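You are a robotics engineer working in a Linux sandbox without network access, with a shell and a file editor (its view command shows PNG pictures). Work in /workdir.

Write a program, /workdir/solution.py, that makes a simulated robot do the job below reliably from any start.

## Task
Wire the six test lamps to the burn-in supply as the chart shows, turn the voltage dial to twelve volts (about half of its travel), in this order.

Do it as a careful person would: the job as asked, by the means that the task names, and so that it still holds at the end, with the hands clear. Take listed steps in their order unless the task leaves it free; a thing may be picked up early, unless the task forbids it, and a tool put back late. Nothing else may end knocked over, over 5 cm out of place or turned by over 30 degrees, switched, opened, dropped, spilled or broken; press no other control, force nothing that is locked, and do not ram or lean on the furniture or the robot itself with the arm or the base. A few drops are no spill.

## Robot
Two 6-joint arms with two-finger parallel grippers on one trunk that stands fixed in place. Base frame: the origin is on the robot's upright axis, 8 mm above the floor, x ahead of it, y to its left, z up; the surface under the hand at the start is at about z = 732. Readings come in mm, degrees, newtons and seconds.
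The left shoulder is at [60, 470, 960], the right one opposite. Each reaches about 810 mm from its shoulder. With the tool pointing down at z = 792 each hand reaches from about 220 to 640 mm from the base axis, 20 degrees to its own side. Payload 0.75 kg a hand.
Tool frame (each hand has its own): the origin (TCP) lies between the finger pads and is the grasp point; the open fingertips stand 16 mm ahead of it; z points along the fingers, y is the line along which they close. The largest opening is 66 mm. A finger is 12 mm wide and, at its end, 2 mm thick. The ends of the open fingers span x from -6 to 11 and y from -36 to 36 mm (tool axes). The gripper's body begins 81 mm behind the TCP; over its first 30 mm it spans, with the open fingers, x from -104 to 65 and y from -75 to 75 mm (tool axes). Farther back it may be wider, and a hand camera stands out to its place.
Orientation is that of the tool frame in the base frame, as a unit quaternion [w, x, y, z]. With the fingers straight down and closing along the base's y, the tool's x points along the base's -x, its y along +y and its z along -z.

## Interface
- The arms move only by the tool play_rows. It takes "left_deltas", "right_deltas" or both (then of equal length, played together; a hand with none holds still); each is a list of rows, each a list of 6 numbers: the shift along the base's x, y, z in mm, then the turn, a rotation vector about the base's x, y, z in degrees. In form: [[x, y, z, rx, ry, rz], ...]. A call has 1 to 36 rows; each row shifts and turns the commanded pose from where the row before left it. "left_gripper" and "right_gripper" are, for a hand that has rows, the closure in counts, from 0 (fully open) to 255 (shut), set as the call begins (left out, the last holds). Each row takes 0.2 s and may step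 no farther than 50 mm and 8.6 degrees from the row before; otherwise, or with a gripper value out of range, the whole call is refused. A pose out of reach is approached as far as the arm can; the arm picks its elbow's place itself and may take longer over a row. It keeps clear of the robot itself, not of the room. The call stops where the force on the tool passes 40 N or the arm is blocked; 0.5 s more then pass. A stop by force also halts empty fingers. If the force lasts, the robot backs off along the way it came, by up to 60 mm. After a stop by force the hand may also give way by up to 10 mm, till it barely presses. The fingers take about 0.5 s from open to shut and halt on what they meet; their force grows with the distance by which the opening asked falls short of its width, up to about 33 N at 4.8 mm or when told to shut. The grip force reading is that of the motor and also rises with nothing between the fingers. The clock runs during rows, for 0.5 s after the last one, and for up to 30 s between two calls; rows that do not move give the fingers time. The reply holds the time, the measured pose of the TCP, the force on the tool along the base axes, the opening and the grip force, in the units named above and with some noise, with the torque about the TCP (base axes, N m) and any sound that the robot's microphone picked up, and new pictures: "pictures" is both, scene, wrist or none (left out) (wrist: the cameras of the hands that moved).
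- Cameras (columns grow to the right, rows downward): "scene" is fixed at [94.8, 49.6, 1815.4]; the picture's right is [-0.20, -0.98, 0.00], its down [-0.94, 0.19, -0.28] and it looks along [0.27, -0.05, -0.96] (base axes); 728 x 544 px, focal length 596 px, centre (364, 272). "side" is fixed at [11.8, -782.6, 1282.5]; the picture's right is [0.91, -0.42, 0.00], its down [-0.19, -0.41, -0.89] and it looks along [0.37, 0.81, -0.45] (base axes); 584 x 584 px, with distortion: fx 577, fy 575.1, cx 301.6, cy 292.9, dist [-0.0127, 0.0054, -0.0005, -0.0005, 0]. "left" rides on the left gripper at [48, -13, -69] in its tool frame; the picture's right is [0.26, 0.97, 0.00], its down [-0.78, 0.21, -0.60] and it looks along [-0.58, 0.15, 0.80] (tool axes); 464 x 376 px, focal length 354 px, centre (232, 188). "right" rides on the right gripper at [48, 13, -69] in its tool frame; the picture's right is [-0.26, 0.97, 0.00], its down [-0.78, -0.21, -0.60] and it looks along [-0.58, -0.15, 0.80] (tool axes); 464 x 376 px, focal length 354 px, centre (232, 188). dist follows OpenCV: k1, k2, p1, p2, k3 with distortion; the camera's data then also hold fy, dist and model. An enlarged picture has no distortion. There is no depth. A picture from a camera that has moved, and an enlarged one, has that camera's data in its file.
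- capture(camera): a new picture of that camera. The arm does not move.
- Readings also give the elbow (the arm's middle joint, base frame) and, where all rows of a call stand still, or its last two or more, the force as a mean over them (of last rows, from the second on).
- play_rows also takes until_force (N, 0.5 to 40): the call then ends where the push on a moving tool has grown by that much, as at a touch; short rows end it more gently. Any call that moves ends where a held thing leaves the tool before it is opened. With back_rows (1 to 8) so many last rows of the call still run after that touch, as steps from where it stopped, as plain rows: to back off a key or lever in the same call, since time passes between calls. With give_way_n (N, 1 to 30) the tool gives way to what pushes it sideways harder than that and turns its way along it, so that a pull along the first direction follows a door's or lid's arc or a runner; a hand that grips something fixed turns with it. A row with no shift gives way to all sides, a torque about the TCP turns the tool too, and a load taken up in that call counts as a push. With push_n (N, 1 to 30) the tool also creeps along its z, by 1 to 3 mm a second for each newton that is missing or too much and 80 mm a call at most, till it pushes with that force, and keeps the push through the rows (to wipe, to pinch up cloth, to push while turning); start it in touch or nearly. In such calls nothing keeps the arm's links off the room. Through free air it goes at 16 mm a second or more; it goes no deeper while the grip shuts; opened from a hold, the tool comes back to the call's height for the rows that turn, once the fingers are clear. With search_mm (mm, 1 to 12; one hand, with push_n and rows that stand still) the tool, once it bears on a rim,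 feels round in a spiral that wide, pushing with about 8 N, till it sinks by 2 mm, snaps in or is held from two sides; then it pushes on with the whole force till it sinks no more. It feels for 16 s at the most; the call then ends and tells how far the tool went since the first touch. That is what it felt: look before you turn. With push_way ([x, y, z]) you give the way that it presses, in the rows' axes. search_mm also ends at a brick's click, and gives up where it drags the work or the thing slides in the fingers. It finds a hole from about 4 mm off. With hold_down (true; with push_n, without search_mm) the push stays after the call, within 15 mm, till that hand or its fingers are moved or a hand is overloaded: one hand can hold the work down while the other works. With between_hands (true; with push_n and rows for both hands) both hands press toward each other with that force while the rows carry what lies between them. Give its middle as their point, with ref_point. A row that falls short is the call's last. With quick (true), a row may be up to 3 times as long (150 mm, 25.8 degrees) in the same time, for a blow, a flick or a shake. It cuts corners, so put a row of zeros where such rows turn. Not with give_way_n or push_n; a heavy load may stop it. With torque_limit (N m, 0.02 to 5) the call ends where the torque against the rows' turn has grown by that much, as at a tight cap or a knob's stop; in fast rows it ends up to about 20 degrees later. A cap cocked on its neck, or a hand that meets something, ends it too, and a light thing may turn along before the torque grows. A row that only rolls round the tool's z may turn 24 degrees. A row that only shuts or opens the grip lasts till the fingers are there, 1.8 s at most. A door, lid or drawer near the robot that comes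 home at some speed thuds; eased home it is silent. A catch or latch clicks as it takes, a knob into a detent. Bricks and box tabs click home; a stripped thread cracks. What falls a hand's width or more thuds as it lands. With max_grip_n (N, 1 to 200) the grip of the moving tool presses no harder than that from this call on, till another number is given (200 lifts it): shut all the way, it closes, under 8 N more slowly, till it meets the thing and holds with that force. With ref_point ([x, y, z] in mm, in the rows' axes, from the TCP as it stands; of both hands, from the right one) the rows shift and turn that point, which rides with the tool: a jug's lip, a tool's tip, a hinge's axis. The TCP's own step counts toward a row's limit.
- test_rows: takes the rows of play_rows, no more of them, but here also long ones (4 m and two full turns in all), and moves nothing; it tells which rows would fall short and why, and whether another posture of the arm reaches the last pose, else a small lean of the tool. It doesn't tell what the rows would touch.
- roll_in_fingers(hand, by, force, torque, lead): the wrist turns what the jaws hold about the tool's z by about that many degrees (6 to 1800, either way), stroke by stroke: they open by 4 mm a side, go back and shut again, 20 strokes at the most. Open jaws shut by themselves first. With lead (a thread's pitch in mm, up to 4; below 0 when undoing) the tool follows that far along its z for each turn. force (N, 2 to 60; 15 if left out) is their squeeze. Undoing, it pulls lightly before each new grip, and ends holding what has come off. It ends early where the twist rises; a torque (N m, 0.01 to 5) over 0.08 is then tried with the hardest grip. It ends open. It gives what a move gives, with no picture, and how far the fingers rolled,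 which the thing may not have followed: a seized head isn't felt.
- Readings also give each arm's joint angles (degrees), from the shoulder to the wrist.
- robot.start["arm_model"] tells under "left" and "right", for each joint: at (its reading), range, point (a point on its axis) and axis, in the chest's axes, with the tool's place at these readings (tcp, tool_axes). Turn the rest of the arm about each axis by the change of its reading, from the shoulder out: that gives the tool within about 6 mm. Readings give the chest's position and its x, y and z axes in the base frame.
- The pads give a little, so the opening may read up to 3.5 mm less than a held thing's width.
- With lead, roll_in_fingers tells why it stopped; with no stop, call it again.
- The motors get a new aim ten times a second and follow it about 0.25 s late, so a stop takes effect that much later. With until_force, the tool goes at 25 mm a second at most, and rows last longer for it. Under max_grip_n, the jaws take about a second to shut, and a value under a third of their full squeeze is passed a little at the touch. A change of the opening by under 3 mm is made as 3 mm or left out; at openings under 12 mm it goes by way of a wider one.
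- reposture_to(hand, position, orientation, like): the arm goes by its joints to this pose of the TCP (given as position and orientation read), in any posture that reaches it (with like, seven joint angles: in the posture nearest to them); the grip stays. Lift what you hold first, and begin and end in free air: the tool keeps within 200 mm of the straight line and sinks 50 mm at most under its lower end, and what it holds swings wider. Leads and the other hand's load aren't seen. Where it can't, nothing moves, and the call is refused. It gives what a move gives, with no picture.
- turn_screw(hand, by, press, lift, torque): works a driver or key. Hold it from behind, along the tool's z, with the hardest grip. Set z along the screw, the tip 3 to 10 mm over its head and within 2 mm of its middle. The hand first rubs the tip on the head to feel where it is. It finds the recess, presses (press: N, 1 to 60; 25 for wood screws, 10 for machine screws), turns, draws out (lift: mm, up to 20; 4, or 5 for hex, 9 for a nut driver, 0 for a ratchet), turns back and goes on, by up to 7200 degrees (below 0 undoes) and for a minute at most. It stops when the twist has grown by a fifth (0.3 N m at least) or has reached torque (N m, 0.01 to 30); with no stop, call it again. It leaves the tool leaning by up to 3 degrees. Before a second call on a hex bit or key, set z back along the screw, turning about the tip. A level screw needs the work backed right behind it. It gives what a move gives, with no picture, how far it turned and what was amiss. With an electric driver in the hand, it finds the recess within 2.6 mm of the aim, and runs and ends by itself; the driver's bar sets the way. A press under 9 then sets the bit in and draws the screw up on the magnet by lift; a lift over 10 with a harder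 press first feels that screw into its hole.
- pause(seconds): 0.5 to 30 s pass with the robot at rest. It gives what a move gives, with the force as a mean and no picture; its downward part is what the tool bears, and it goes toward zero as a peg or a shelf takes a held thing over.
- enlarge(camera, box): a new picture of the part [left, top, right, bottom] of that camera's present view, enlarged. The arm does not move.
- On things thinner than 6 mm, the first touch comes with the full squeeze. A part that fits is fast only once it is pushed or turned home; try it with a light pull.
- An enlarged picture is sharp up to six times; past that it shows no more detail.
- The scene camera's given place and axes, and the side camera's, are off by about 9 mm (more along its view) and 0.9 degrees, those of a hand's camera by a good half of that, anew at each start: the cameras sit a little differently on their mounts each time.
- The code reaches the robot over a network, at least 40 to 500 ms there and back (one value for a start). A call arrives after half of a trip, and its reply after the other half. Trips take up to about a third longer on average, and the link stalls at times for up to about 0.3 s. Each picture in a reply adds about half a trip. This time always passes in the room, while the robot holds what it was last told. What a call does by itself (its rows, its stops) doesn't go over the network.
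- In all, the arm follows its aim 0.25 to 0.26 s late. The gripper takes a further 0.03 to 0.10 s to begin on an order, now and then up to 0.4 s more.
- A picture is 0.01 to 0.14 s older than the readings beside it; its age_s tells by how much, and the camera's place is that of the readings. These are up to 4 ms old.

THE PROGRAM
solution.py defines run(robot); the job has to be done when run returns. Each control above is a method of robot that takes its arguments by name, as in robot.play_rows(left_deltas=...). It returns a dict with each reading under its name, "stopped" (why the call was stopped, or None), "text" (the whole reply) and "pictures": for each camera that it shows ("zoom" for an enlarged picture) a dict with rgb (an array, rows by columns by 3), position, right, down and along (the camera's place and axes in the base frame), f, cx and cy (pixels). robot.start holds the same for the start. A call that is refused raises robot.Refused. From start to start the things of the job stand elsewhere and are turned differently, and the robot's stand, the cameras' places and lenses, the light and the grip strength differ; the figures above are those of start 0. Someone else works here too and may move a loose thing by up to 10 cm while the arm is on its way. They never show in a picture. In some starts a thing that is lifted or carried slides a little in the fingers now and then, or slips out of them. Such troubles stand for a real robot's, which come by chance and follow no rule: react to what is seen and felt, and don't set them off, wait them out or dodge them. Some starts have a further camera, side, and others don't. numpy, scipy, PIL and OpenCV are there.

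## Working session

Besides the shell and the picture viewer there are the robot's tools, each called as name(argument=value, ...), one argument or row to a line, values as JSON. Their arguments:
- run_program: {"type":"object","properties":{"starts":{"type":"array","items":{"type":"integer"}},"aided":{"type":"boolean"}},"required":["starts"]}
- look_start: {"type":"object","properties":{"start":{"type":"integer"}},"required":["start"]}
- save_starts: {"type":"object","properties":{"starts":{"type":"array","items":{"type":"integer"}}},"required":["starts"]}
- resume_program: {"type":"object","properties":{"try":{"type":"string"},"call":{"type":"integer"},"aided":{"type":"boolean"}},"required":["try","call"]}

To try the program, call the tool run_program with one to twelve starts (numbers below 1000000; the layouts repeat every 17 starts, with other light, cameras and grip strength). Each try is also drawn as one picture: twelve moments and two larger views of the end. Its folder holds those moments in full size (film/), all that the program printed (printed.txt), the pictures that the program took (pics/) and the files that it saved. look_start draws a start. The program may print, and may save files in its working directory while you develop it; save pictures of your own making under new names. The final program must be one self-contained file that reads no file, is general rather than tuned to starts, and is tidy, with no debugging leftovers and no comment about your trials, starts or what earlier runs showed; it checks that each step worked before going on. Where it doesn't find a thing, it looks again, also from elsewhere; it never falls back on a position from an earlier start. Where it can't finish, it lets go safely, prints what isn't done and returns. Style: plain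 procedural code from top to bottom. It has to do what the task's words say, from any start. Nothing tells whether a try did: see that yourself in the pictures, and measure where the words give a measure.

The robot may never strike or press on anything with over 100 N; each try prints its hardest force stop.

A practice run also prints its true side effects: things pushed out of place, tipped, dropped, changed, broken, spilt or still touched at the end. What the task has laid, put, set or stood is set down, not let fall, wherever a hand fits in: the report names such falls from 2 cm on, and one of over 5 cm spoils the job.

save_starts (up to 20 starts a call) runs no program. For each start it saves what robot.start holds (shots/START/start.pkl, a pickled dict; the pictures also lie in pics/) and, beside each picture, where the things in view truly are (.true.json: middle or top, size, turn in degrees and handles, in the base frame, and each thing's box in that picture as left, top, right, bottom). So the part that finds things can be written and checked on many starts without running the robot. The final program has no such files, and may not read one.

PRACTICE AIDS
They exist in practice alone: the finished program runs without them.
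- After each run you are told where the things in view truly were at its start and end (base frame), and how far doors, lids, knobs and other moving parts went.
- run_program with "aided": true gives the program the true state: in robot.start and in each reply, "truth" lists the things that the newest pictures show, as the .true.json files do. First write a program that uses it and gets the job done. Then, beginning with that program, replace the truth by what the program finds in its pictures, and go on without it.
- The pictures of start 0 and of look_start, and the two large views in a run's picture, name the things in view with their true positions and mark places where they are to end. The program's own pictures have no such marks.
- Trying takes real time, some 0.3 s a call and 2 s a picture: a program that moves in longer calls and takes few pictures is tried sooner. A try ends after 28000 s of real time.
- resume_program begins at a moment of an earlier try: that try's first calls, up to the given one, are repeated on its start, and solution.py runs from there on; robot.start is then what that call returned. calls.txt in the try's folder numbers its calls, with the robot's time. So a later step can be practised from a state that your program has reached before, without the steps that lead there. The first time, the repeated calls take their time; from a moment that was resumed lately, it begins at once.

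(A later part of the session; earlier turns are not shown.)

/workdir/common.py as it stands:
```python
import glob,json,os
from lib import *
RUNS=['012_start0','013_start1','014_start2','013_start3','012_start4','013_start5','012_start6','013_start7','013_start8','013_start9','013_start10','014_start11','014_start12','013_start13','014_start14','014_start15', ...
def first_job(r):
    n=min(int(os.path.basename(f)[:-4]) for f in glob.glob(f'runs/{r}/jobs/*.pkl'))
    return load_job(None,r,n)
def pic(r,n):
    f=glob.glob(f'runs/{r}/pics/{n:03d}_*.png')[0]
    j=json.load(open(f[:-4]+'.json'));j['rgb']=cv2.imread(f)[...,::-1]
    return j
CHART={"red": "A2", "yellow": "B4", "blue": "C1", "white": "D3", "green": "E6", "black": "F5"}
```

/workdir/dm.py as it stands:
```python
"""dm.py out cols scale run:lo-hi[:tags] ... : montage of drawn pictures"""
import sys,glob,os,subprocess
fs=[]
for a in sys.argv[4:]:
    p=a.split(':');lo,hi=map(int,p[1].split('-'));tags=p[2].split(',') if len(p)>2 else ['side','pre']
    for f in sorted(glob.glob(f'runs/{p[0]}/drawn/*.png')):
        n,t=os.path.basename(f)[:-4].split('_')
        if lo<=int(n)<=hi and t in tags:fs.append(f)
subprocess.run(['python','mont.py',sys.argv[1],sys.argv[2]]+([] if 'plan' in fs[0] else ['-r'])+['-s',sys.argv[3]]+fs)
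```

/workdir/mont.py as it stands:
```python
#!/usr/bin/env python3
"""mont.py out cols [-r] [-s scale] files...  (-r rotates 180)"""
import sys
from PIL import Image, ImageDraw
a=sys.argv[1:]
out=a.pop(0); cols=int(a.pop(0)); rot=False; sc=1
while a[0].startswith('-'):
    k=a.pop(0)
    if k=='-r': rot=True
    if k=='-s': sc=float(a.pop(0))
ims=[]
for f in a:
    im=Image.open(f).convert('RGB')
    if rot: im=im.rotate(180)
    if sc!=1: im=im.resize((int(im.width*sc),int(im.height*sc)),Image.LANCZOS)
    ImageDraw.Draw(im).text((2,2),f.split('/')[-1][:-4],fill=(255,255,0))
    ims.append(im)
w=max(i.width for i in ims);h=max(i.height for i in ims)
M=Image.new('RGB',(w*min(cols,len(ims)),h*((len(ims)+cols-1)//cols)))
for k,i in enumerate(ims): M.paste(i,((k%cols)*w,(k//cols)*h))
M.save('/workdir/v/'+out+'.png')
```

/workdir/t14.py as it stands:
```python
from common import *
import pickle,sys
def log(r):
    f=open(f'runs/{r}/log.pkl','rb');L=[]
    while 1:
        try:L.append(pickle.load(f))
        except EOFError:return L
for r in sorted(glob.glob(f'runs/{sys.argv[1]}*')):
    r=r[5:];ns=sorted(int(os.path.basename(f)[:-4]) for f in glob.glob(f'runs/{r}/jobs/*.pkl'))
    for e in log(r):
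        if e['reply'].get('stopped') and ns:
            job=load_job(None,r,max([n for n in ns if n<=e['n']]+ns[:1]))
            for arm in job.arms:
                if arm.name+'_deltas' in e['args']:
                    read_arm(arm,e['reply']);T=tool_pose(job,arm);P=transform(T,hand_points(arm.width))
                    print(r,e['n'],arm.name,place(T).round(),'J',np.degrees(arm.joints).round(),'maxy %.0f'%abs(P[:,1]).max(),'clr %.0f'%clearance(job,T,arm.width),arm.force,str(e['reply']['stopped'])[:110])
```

View /workdir/v/a.png

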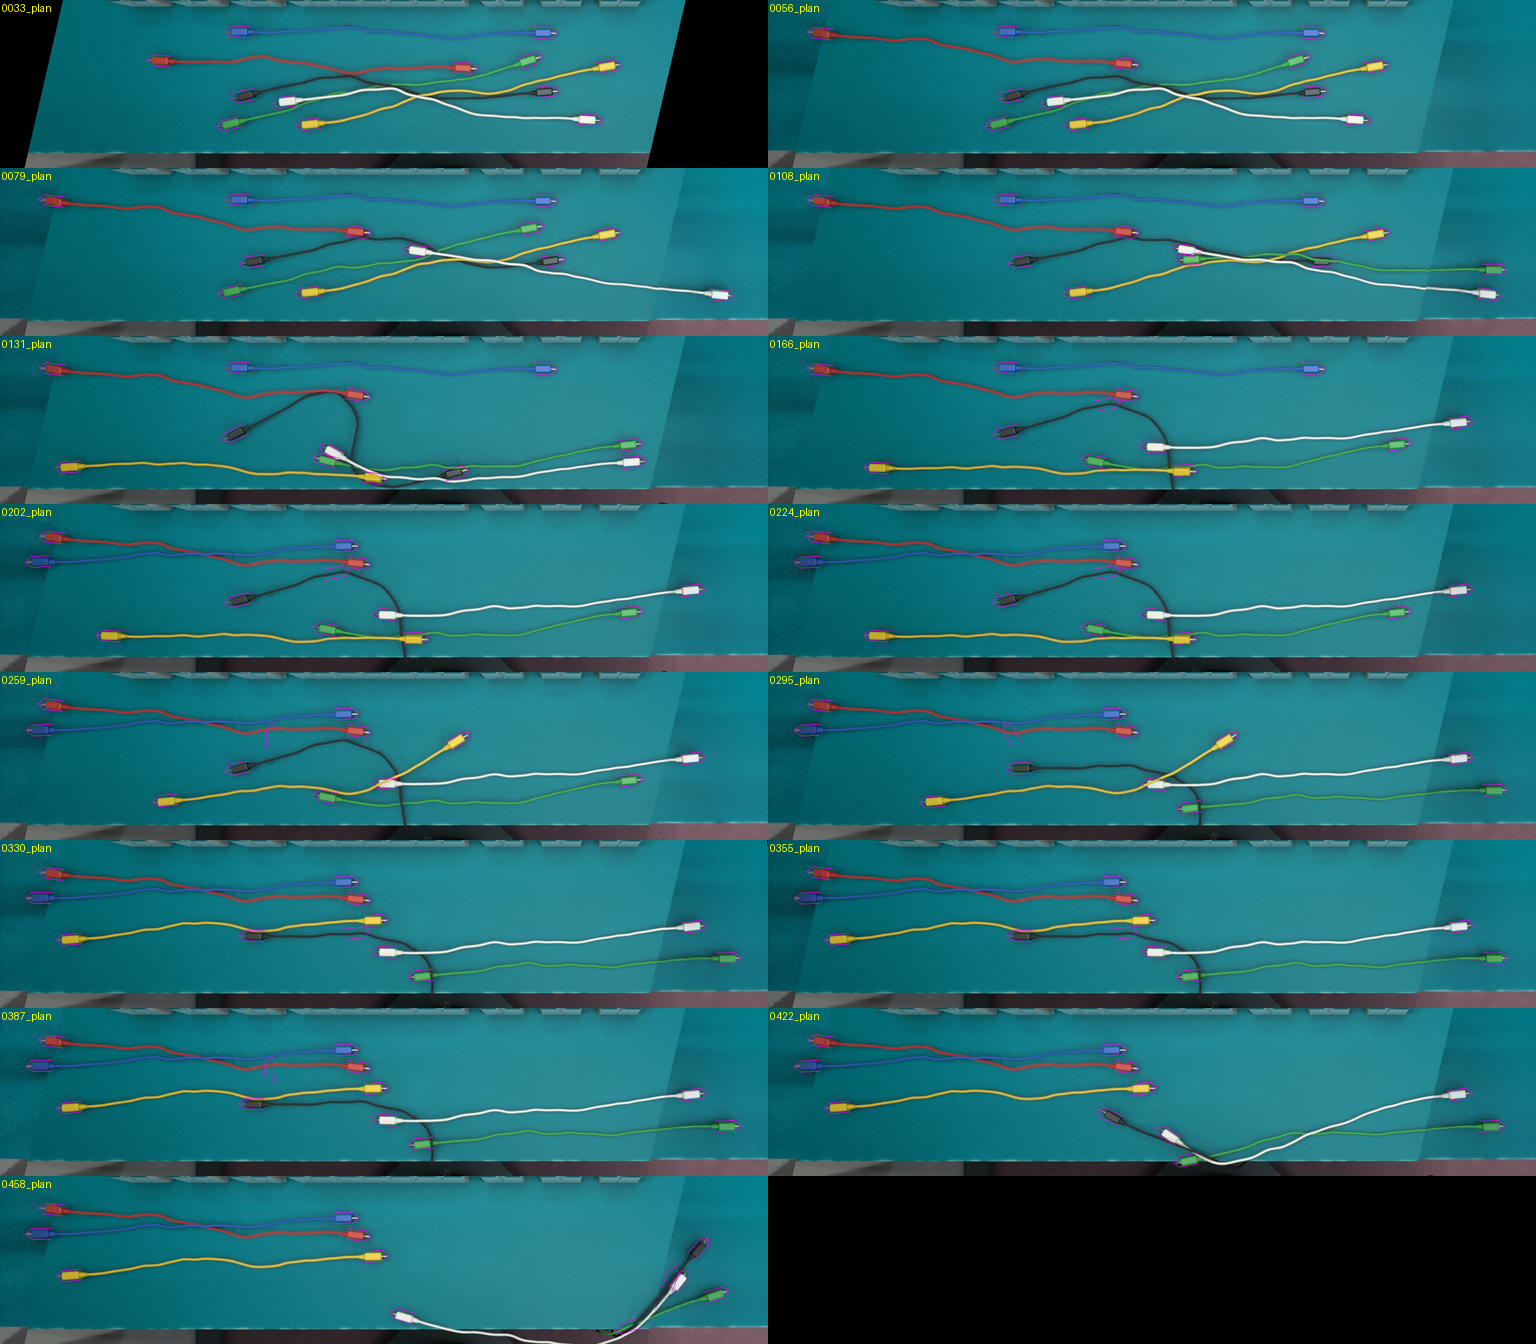

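```bash
cd /workdir && python dm.py a 6 1 018_start52:720-760:side,pre 018_start53:496-530:side,pre 018_start66:197-215:side,pre 018_start66:453-470:side,pre 018_start66:521-540:side,pre 018_start56:420-438:side,pre 018_start64:388-405:side,pre; python t14.py 018 | grep -v start51 | cut -c1-220
```

```text
018_start52 319 right [-20. -63.  44.] J [ 57.  58.  63. -35.  43.  77.] maxy 154 clr 16 [-31.1   7.6  -3.5] stopped in row 4 (right hand): the arm was blocked; the commanded pose is now the measured one
018_start52 729 right [ -60. -480.    3.] J [ 19.  35. 117. -46.  32. 132.] maxy 561 clr 9 [-6.8  6.7 23. ] stopped in row 1 (right hand): the force on the tool passed its limit at 56 N (the readings are from after the
018_start52 750 right [ -63. -483.    5.] J [ 22.  36. 117. -51.  37. 139.] maxy 551 clr 13 [-11.3   7.2  31.4] stopped in row 1 (right hand): the force on the tool passed its limit at 62 N (the readings are from after t
018_start53 387 left [-15.  63.  49.] J [-51.  66.  39.   6.  73. -48.] maxy 139 clr 0 [-33.1  17.7   5.5] stopped in row 4 (left hand): the force on the tool passed its limit at 40 N (the readings are from after the 
018_start53 388 left [-15.  63.  49.] J [-51.  66.  39.   6.  73. -47.] maxy 139 clr 0 [-11.   14.2  -1.5] stopped in row 3 (left hand): the force on the tool passed its limit at 40 N (the readings are from after the 
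018_start53 390 left [-15.  63.  49.] J [-51.  66.  39.   6.  73. -47.] maxy 139 clr 1 [-12.2  16.6  -2.8] stopped in row 2 (left hand): the force on the tool passed its limit at 40 N (the readings are from after the 
018_start55 199 left [-53. 412.   3.] J [ -19.   34.  123.   54.   26. -157.] maxy 491 clr 9 [-6.6 -4.7 17.1] stopped in row 1 (left hand): the force on the tool passed its limit at 48 N (the readings are from after the 
018_start55 489 right [-19.  21.  42.] J [ 62.  66.  49. -34.  48.  79.] maxy 88 clr 14 [-0.2 -0.2  0.3] stopped in row 3 (right hand): the force on the tool passed its limit at 40 N (the readings are from after the
018_start55 490 right [-17.  22.  42.] J [ 61.  66.  49. -34.  47.  78.] maxy 87 clr 12 [-0.3 -2.1  0.1] stopped in row 4 (right hand): the force on the tool passed its limit at 40 N (the readings are from after the
018_start56 376 left [-22. -21.  46.] J [-51.  62.  53.  -3.  37. -52.] maxy 98 clr 16 [-4.5  7.3  2. ] stopped in row 3 (left hand): the force on the tool passed its limit at 40 N (the readings are from after the 
018_start56 377 left [-19. -21.  46.] J [-51.  62.  52.  -4.  37. -52.] maxy 99 clr 13 [ 3.3 -2.4  0.4] stopped in row 3 (left hand): the force on the tool passed its limit at 40 N (the readings are from after the 
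018_start57 296 right [-22. -62.  41.] J [ 55.  60.  56. -23.  40.  82.] maxy 166 clr 13 [-34.8  -2.3  -0.9] stopped in row 4 (right hand): the arm was blocked; the commanded pose is now the measured one
018_start57 297 right [-20. -62.  41.] J [ 55.  60.  56. -22.  40.  82.] maxy 166 clr 12 [-0.2 -0.5  0.4] stopped in row 4 (right hand): the force on the tool passed its limit at 40 N (the readings are from after the
018_start66 206 right [-143. -470.    2.] J [ 15.  34. 131. -44.  37. 156.] maxy 519 clr 19 [ 3.9 13.8 24.9] stopped in row 1 (right hand): the force on the tool passed its limit at 55 N (the readings are from after the
018_start66 228 right [-146. -471.    2.] J [ 16.  34. 132. -44.  37. 157.] maxy 518 clr 16 [ 4.7 11.2 20.3] stopped in row 1 (right hand): the force on the tool passed its limit at 50 N (the readings are from after the
018_start66 440 left [-20. -20.  47.] J [-55.  65.  50.   2.  35. -55.] maxy 98 clr 14 [-35.   19.9   3. ] stopped in row 4 (left hand): the force on the tool passed its limit at 40 N (the readings are from after the 
018_start66 441 left [-17. -20.  47.] J [-55.  65.  49.   2.  35. -55.] maxy 99 clr 11 [-4.6  7.   1.8] stopped in row 3 (left hand): the force on the tool passed its limit at 40 N (the readings are from after the 
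018_start66 461 right [-149.  -53.   15.] J [ 48.  44.  99.  46.  28. -95.] maxy 178 clr 40 [-11.4 -23.   29. ] stopped in row 3 (right hand): the force on the tool passed its limit at 40 N (the readings are from after t
018_start66 485 right [-133.  -41.   14.] J [ 51.  46.  90.  20.  31. -60.] maxy 135 clr 49 [-12.9 -22.3  29.2] stopped in row 3 (right hand): the force on the tool passed its limit at 40 N (the readings are from after t
018_start66 530 right [ -79. -318.    2.] J [  14.   32.  124.   33.   18. -121.] maxy 410 clr 12 [-4.5 -8.8 30.4] stopped in row 1 (right hand): the force on the tool passed its limit at 63 N (the readings are from afte
```

View /workdir/v/a.png

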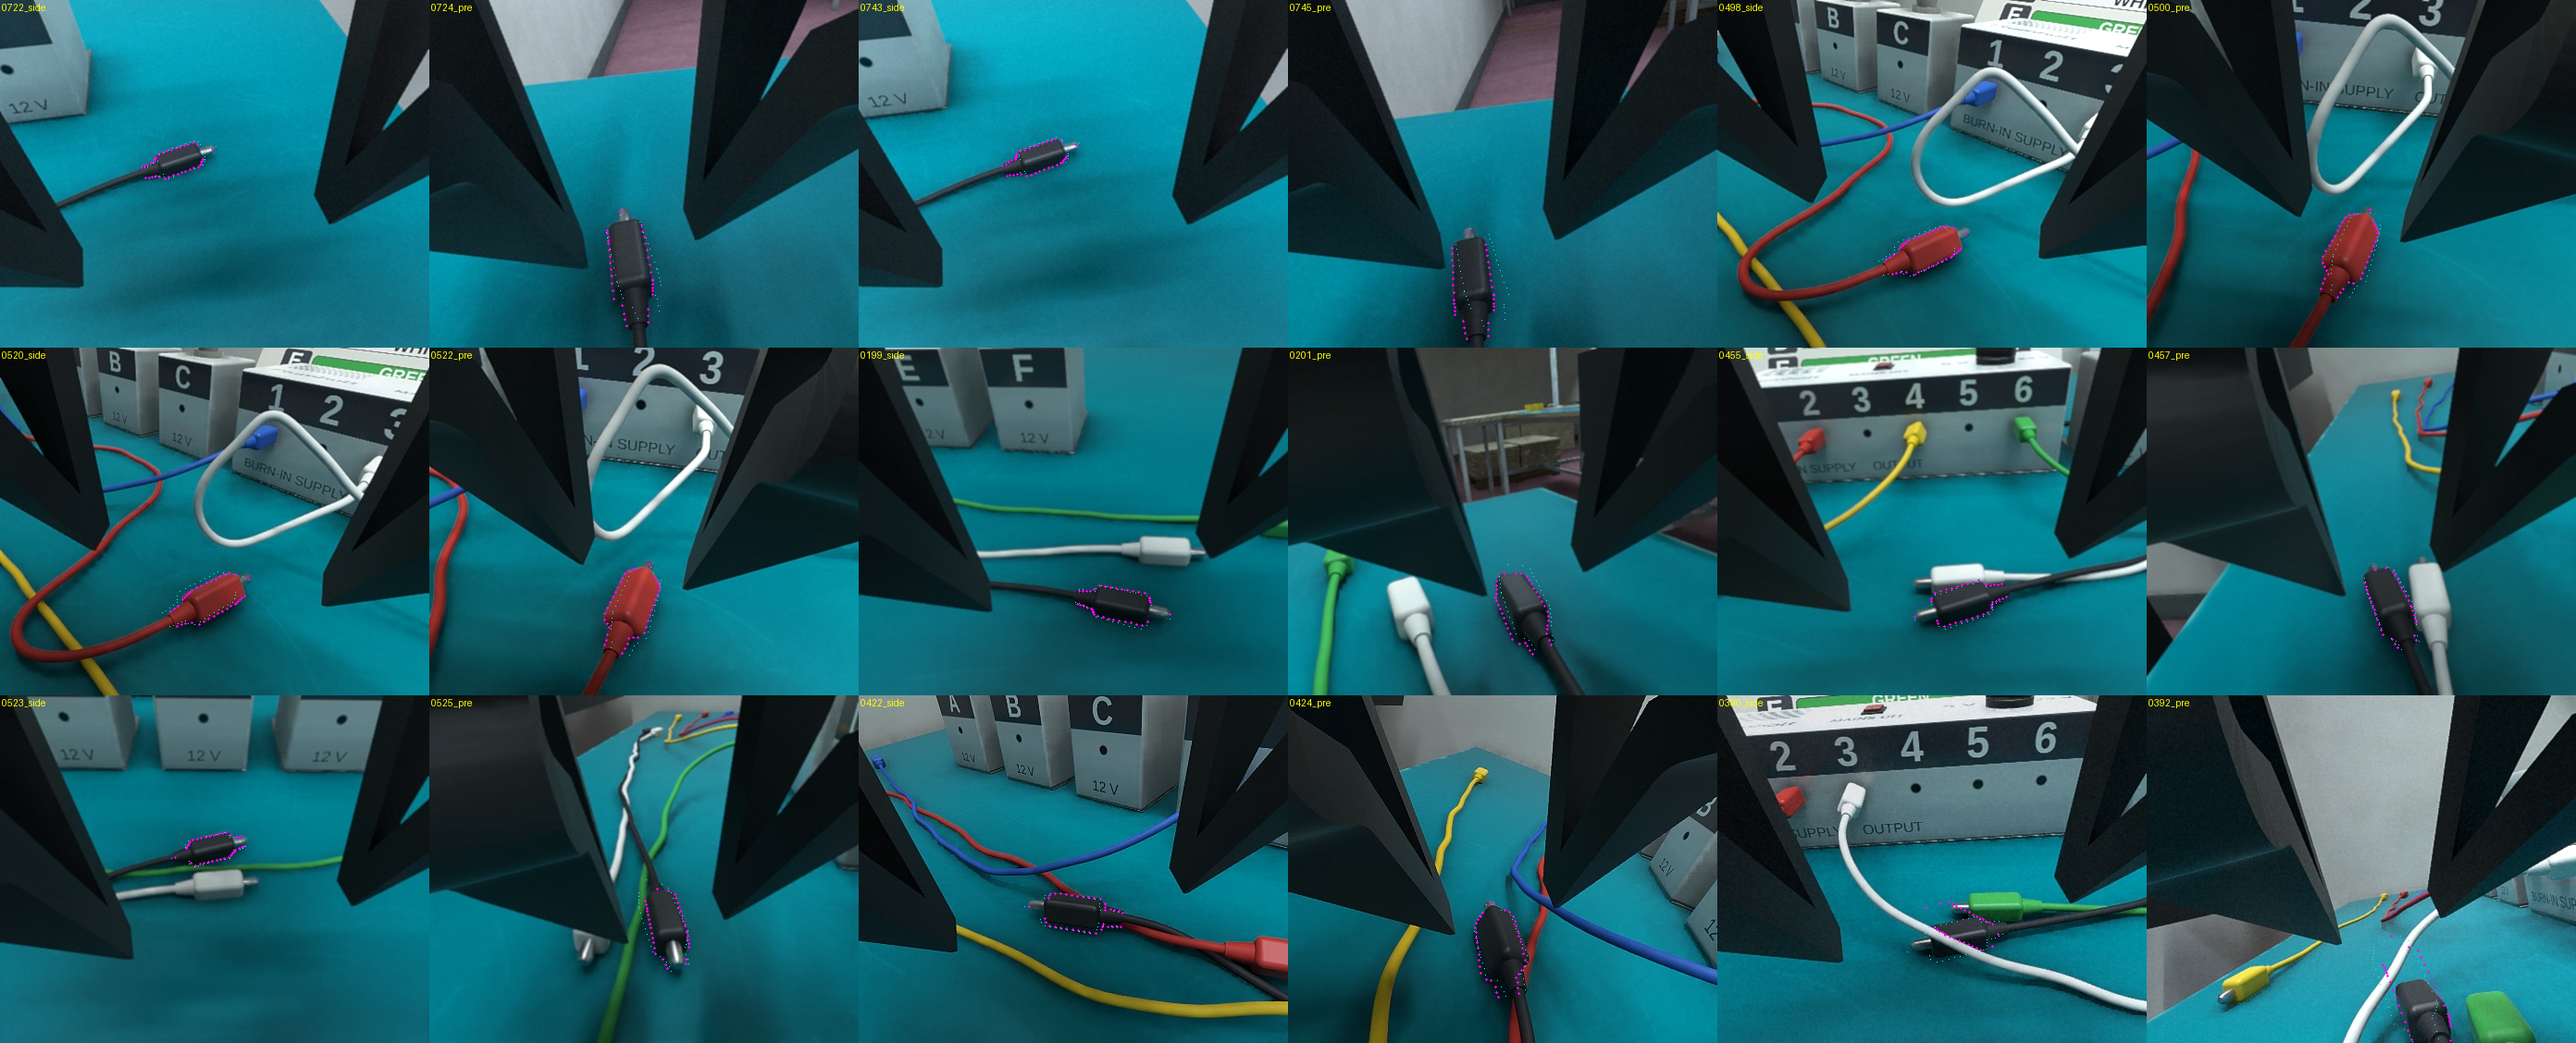

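```bash
cd /workdir && python dm.py a 3 0.5 018_start66:0-620:plan 018_start64:0-300:plan;  python dm.py b 3 0.5 018_start53:0-500:plan 018_start63:0-340:plan 018_start67:0-220:plan
```

```text
(no output)
```

View /workdir/v/a.png

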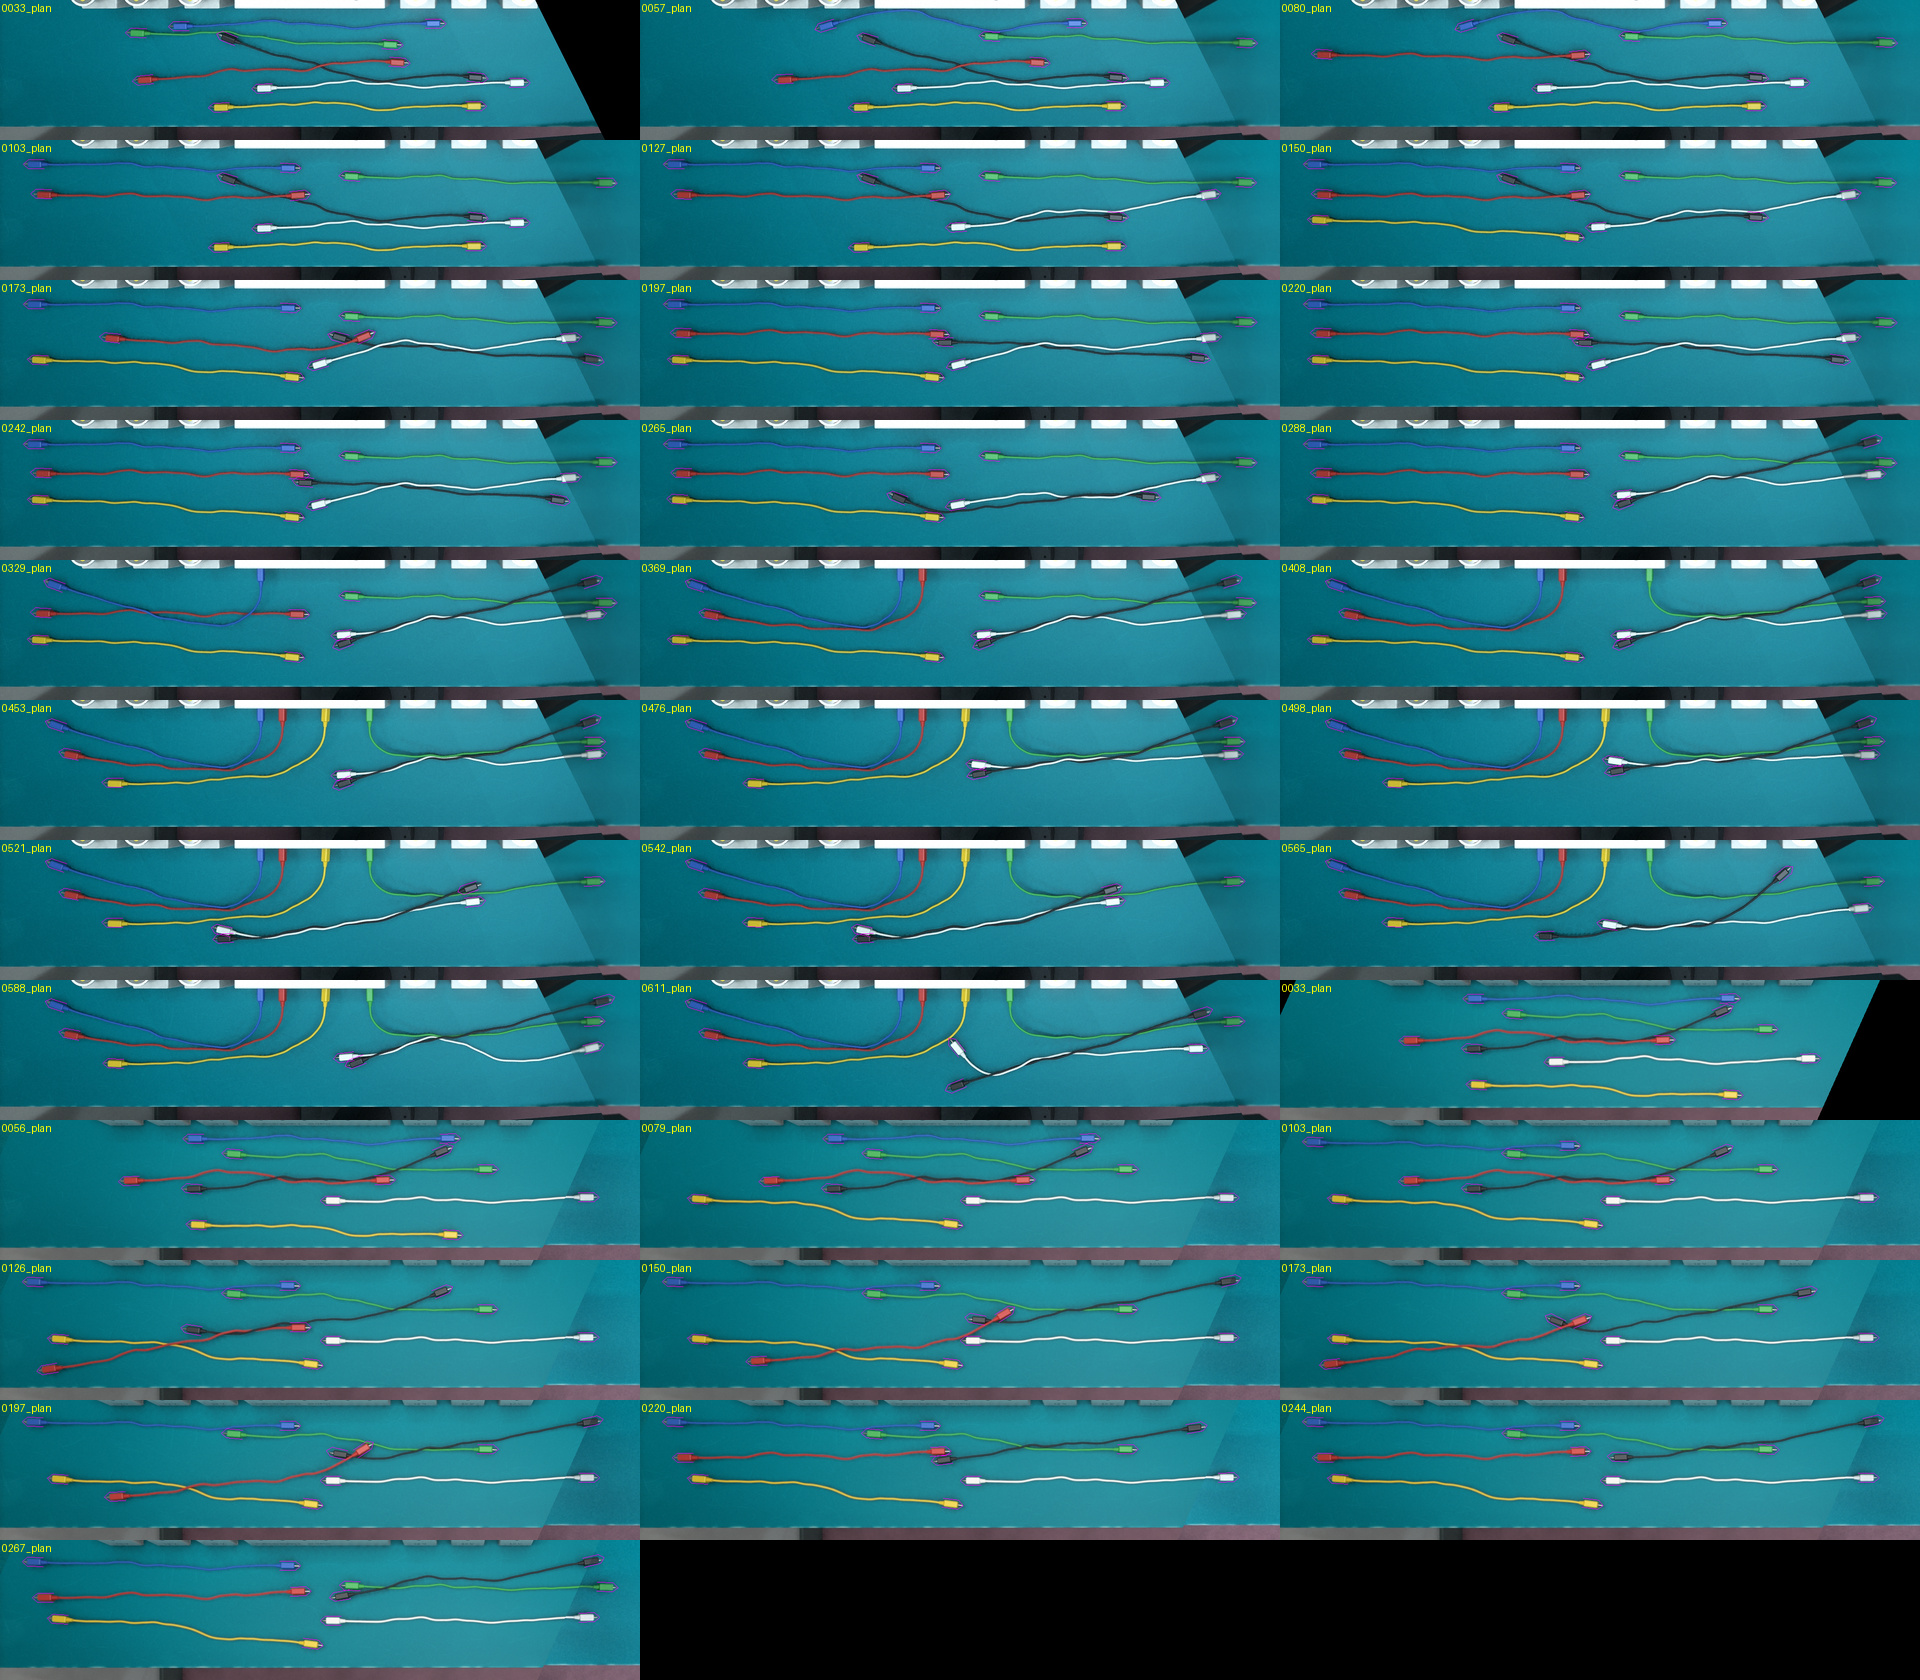

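View /workdir/v/b.png

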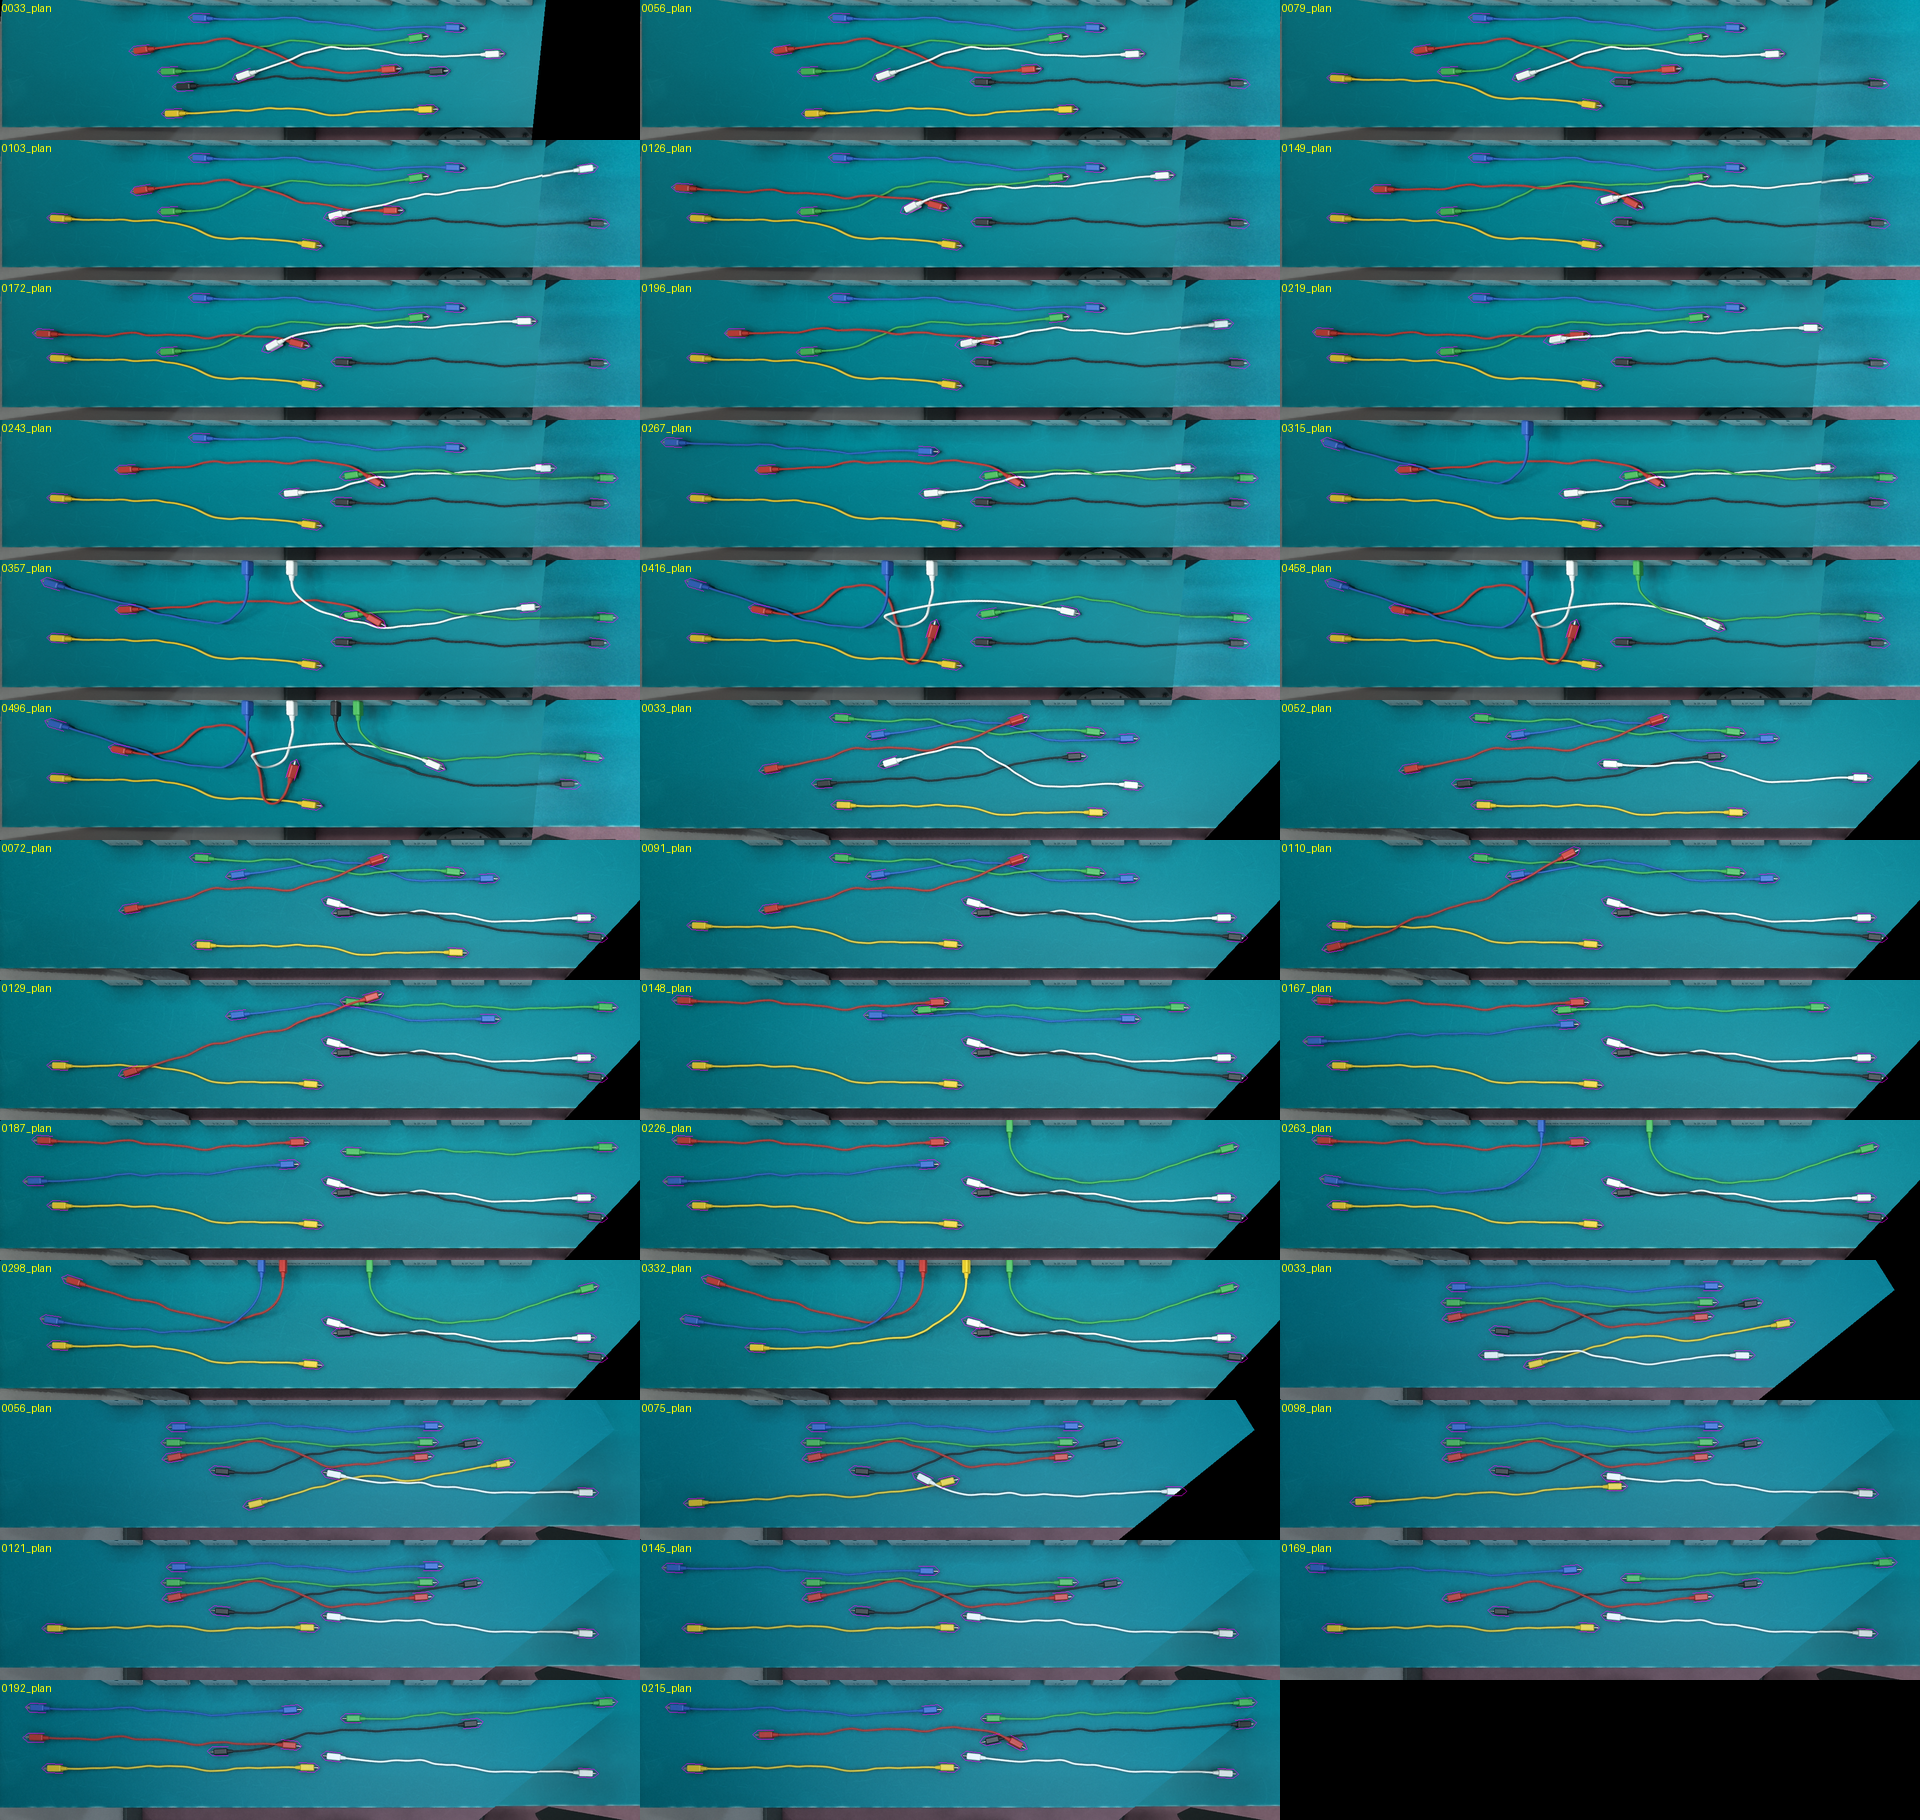

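```bash
cd /workdir && cat hooks.py t15.py ed.py build.py common.py empty.py; cat x4.py | head -40
```

```text
"""dev hooks"""
import numpy as np, pickle, os, time, cv2, sys
np.set_printoptions(precision=1,suppress=True,linewidth=250)
D6=np.array([1,1,1,57.3,57.3,57.3])
_S=dict(n=0,k=0,t=0)
def note(*a):
    s=' '.join(('%.2f'%x if isinstance(x,(float,np.floating)) else ' '.join(str(x).replace('array','').split())) for x in a)
    if os.getcwd()=='/workdir':print(s);return
    with open('notes.txt','a') as f:f.write(f"[{_S['n']}] {s}\n")
class Counted:
    def __init__(s,r,n=0):s.r=r;s.start=r.start;s.Refused=r.Refused;_S['n']=n
    def __getattr__(s,name):
        def call(**k):
            try:r=getattr(s.r,name)(**k)
            except s.Refused as e:note('REFUSED',name,e);raise
            _S['n']+=1
            if 'left_position' in r:pickle.dump(dict(n=_S['n'],name=name,args=k,reply={a:b for a,b in r.items() if a!='pictures'}),open('log.pkl','ab'))
            extra=[l for l in r['text'].splitlines() if not l.startswith(('left_','right_','time_s','chest','left joints allow','right joints allow'))]
            if name=='play_rows' and extra and extra!=['ok']:
                with open('texts.txt','a') as f:f.write(f"[{_S['n']}] {extra}\n")
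            if r.get('stopped'):note('STOPPED',r['stopped'])
            return r
        return call
def save_job(job):
    os.makedirs('jobs',exist_ok=True)
    pickle.dump({k:v for k,v in vars(job).items() if k not in('robot','reply')},open(f"jobs/{_S['n']}.pkl",'wb'))
def load_job(robot,run,n):
    from types import SimpleNamespace
    return SimpleNamespace(robot=Counted(robot,n) if robot else None,reply=robot.start if robot else None,**pickle.load(open(f'/workdir/runs/{run}/jobs/{n}.pkl','rb')))
def keep(tag,**k):
    os.makedirs('kept',exist_ok=True);_S['k']+=1
    import gzip
    pickle.dump(k,gzip.open(f"kept/{_S['n']:04d}_{tag}.pkl",'wb',1))
def kept(f):
    import gzip
    return pickle.load(gzip.open(f))
def overlay(view,pose,guess=None):
    import lib
    im=view.rgb.copy()
    for P,c in((guess,(0,255,255)),(pose,(255,0,255))):
        if P is None:continue
        pts,_=lib.plug_outline(lib.place(np.linalg.inv(P)@view.pose))
        for u in lib.project(view,lib.transform(P,np.r_[pts,[[24,0,0]]])):cv2.circle(im,tuple(int(np.clip(a,-1e4,1e4)+.5) for a in u),1 if P is pose else 0,c,-1)
    return im
def draw(tag,view,pose,guess=None):
    os.makedirs('drawn',exist_ok=True);cv2.imwrite(f"drawn/{_S['n']:04d}_{tag}.png",overlay(view,pose,guess)[...,::-1])
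def pp(P):
    from scipy.spatial.transform import Rotation
    return np.r_[P[:3,3],Rotation.from_matrix(P[:3,:3]).as_euler('ZYX',degrees=True)]
def tilt_of(g):return np.degrees(np.arctan2(g[0,2],-g[2,2]))
def mosaic(views,job,name=None):
    import lib
    G=lib.grid(np.arange(10,-270,-1.),np.arange(640,-640,-1.),[8]).reshape(280,-1,3);im=np.zeros(G.shape,np.uint8)
    for t in views[::-1]:
        u=lib.project(t,G);m=lib.sample(np.ones_like(t.clear),u)>.99;im[m]=lib.sample(t.rgb,u)[m]
    for e in job.ends:
        for p in [e.plug]:
            q=lib.transform(p,[[-16,9,0],[16,9,0],[26,0,0],[16,-9,0],[-16,-9,0]]);cv2.polylines(im,[np.c_[640-q[:,1],10-q[:,0]].round().astype(np.int32)],False,(255,0,255),1)
    os.makedirs('drawn',exist_ok=True);cv2.imwrite(name or f"drawn/{_S['n']:04d}_plan.png",im[...,::-1])
from common import *
import sys,time,lib
def states(r,only=None):
    for f in sorted(glob.glob(f'runs/{r}/kept/*tiles*')):
        n=int(os.path.basename(f)[:4])
        if only and n not in only:continue
        m=max(x for x in (int(os.path.basename(g)[:-4]) for g in glob.glob(f'runs/{r}/jobs/*.pkl')) if x<=n)
        job=load_job(None,r,m)
        if not hasattr(job,'chart'):job.phantoms={c:[] for c in CHART};job.chart=CHART;job.misses=Counter()
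        yield n,job,kept(f)['views']
def resurvey(job,views):
    for v in views[:3]:v.clear[:]=1
    m=read_bench(job,views,check_sockets(job,views[:3]));guess_hidden(job,m)
    for e in job.ends:note_crossings(job,e)
def show(p):
    print(None) if p is None else note('PLAN %.0f'%p.cost,p.end.colour,p.end.socket,p.end.inset,p.arm.name,pp(p.end.plug)[:4],'tilt',tilt_of(p.grip),place(p.grip),'roll',p.roll,None if p.spot is None else pp(p.spot)[:4])
if __name__=='__main__':
  for a in sys.argv[1:]:
    r,*ns=a.split(':')
    for n,job,views in states(r,[int(x) for x in ns]):
        print('==',r,n);t=time.time();resurvey(job,views);t1=time.time();p=plan_next(job);show(p);print('%.1f %.1f'%(t1-t,time.time()-t1))
        if p and os.environ.get('M'):job.misses[p.end.colour]=2;t=time.time();show(plan_next(job));print('%.1f'%(time.time()-t))
def sub(f,a,b):
    f='/workdir/src/'+f if '/' not in f else f
    s=open(f).read(); assert s.count(a)==1,(f,s.count(a),a); open(f,'w').write(s.replace(a,b))
def setdef(f,name,text):
    """replace the top-level function `name` by text"""
    import re
    f='/workdir/src/'+f; s=open(f).read()
    m=re.search(r'^def '+name+r'\(.*?(?=^\n\n\S|\Z|^\n\Z)',s,re.S|re.M); assert m,name
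    open(f,'w').write(s[:m.start()]+(text.strip('\n')+'\n' if text else '')+s[m.end()+(0 if text else 2):])
#!/usr/bin/env python3
"""build.py [final] : src/*.py -> lib.py (dev) and solution.py"""
import glob,sys,re
text=''.join(open(f).read() for f in sorted(glob.glob('/workdir/src/*.py')))
open('/workdir/lib.py','w').write(text)
if 'final' in sys.argv:
    open('/workdir/solution.py','w').write(''.join(l for l in text.splitlines(True) if '#DEV' not in l).rstrip()+'\n')
elif len(sys.argv)>1:
    open('/workdir/solution.py','w').write(text+open(sys.argv[1]).read())
import glob,json,os
from lib import *
RUNS=['012_start0','013_start1','014_start2','013_start3','012_start4','013_start5','012_start6','013_start7','013_start8','013_start9','013_start10','014_start11','014_start12','013_start13','014_start14','014_start15','014_start16']
def first_job(r):
    n=min(int(os.path.basename(f)[:-4]) for f in glob.glob(f'runs/{r}/jobs/*.pkl'))
    return load_job(None,r,n)
def pic(r,n):
    f=glob.glob(f'runs/{r}/pics/{n:03d}_*.png')[0]
    j=json.load(open(f[:-4]+'.json'));j['rgb']=cv2.imread(f)[...,::-1]
    return j
CHART={"red": "A2", "yellow": "B4", "blue": "C1", "white": "D3", "green": "E6", "black": "F5"}


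def run(robot):
    robot = Counted(robot)
    job = make_job(robot)
    park(job, job.arms)
    if not (locate_rig(job) and calibrate_arms(job)):
        print('no cal'); return
    park(job, job.arms); save_job(job)
    views = scene_tiles(job); missing = survey(job, views); keep('tiles', views=views, wired=job.wired); mosaic(views, job)
    print(missing, set_dial(job))
    for arm in job.arms:
        move(job, arm, frame((-40, 140 * arm.side, 330), attitude(-10 * arm.side, 30)), opening=66)
        v = hand_view(job, arm); keep('chart', view=v)
```

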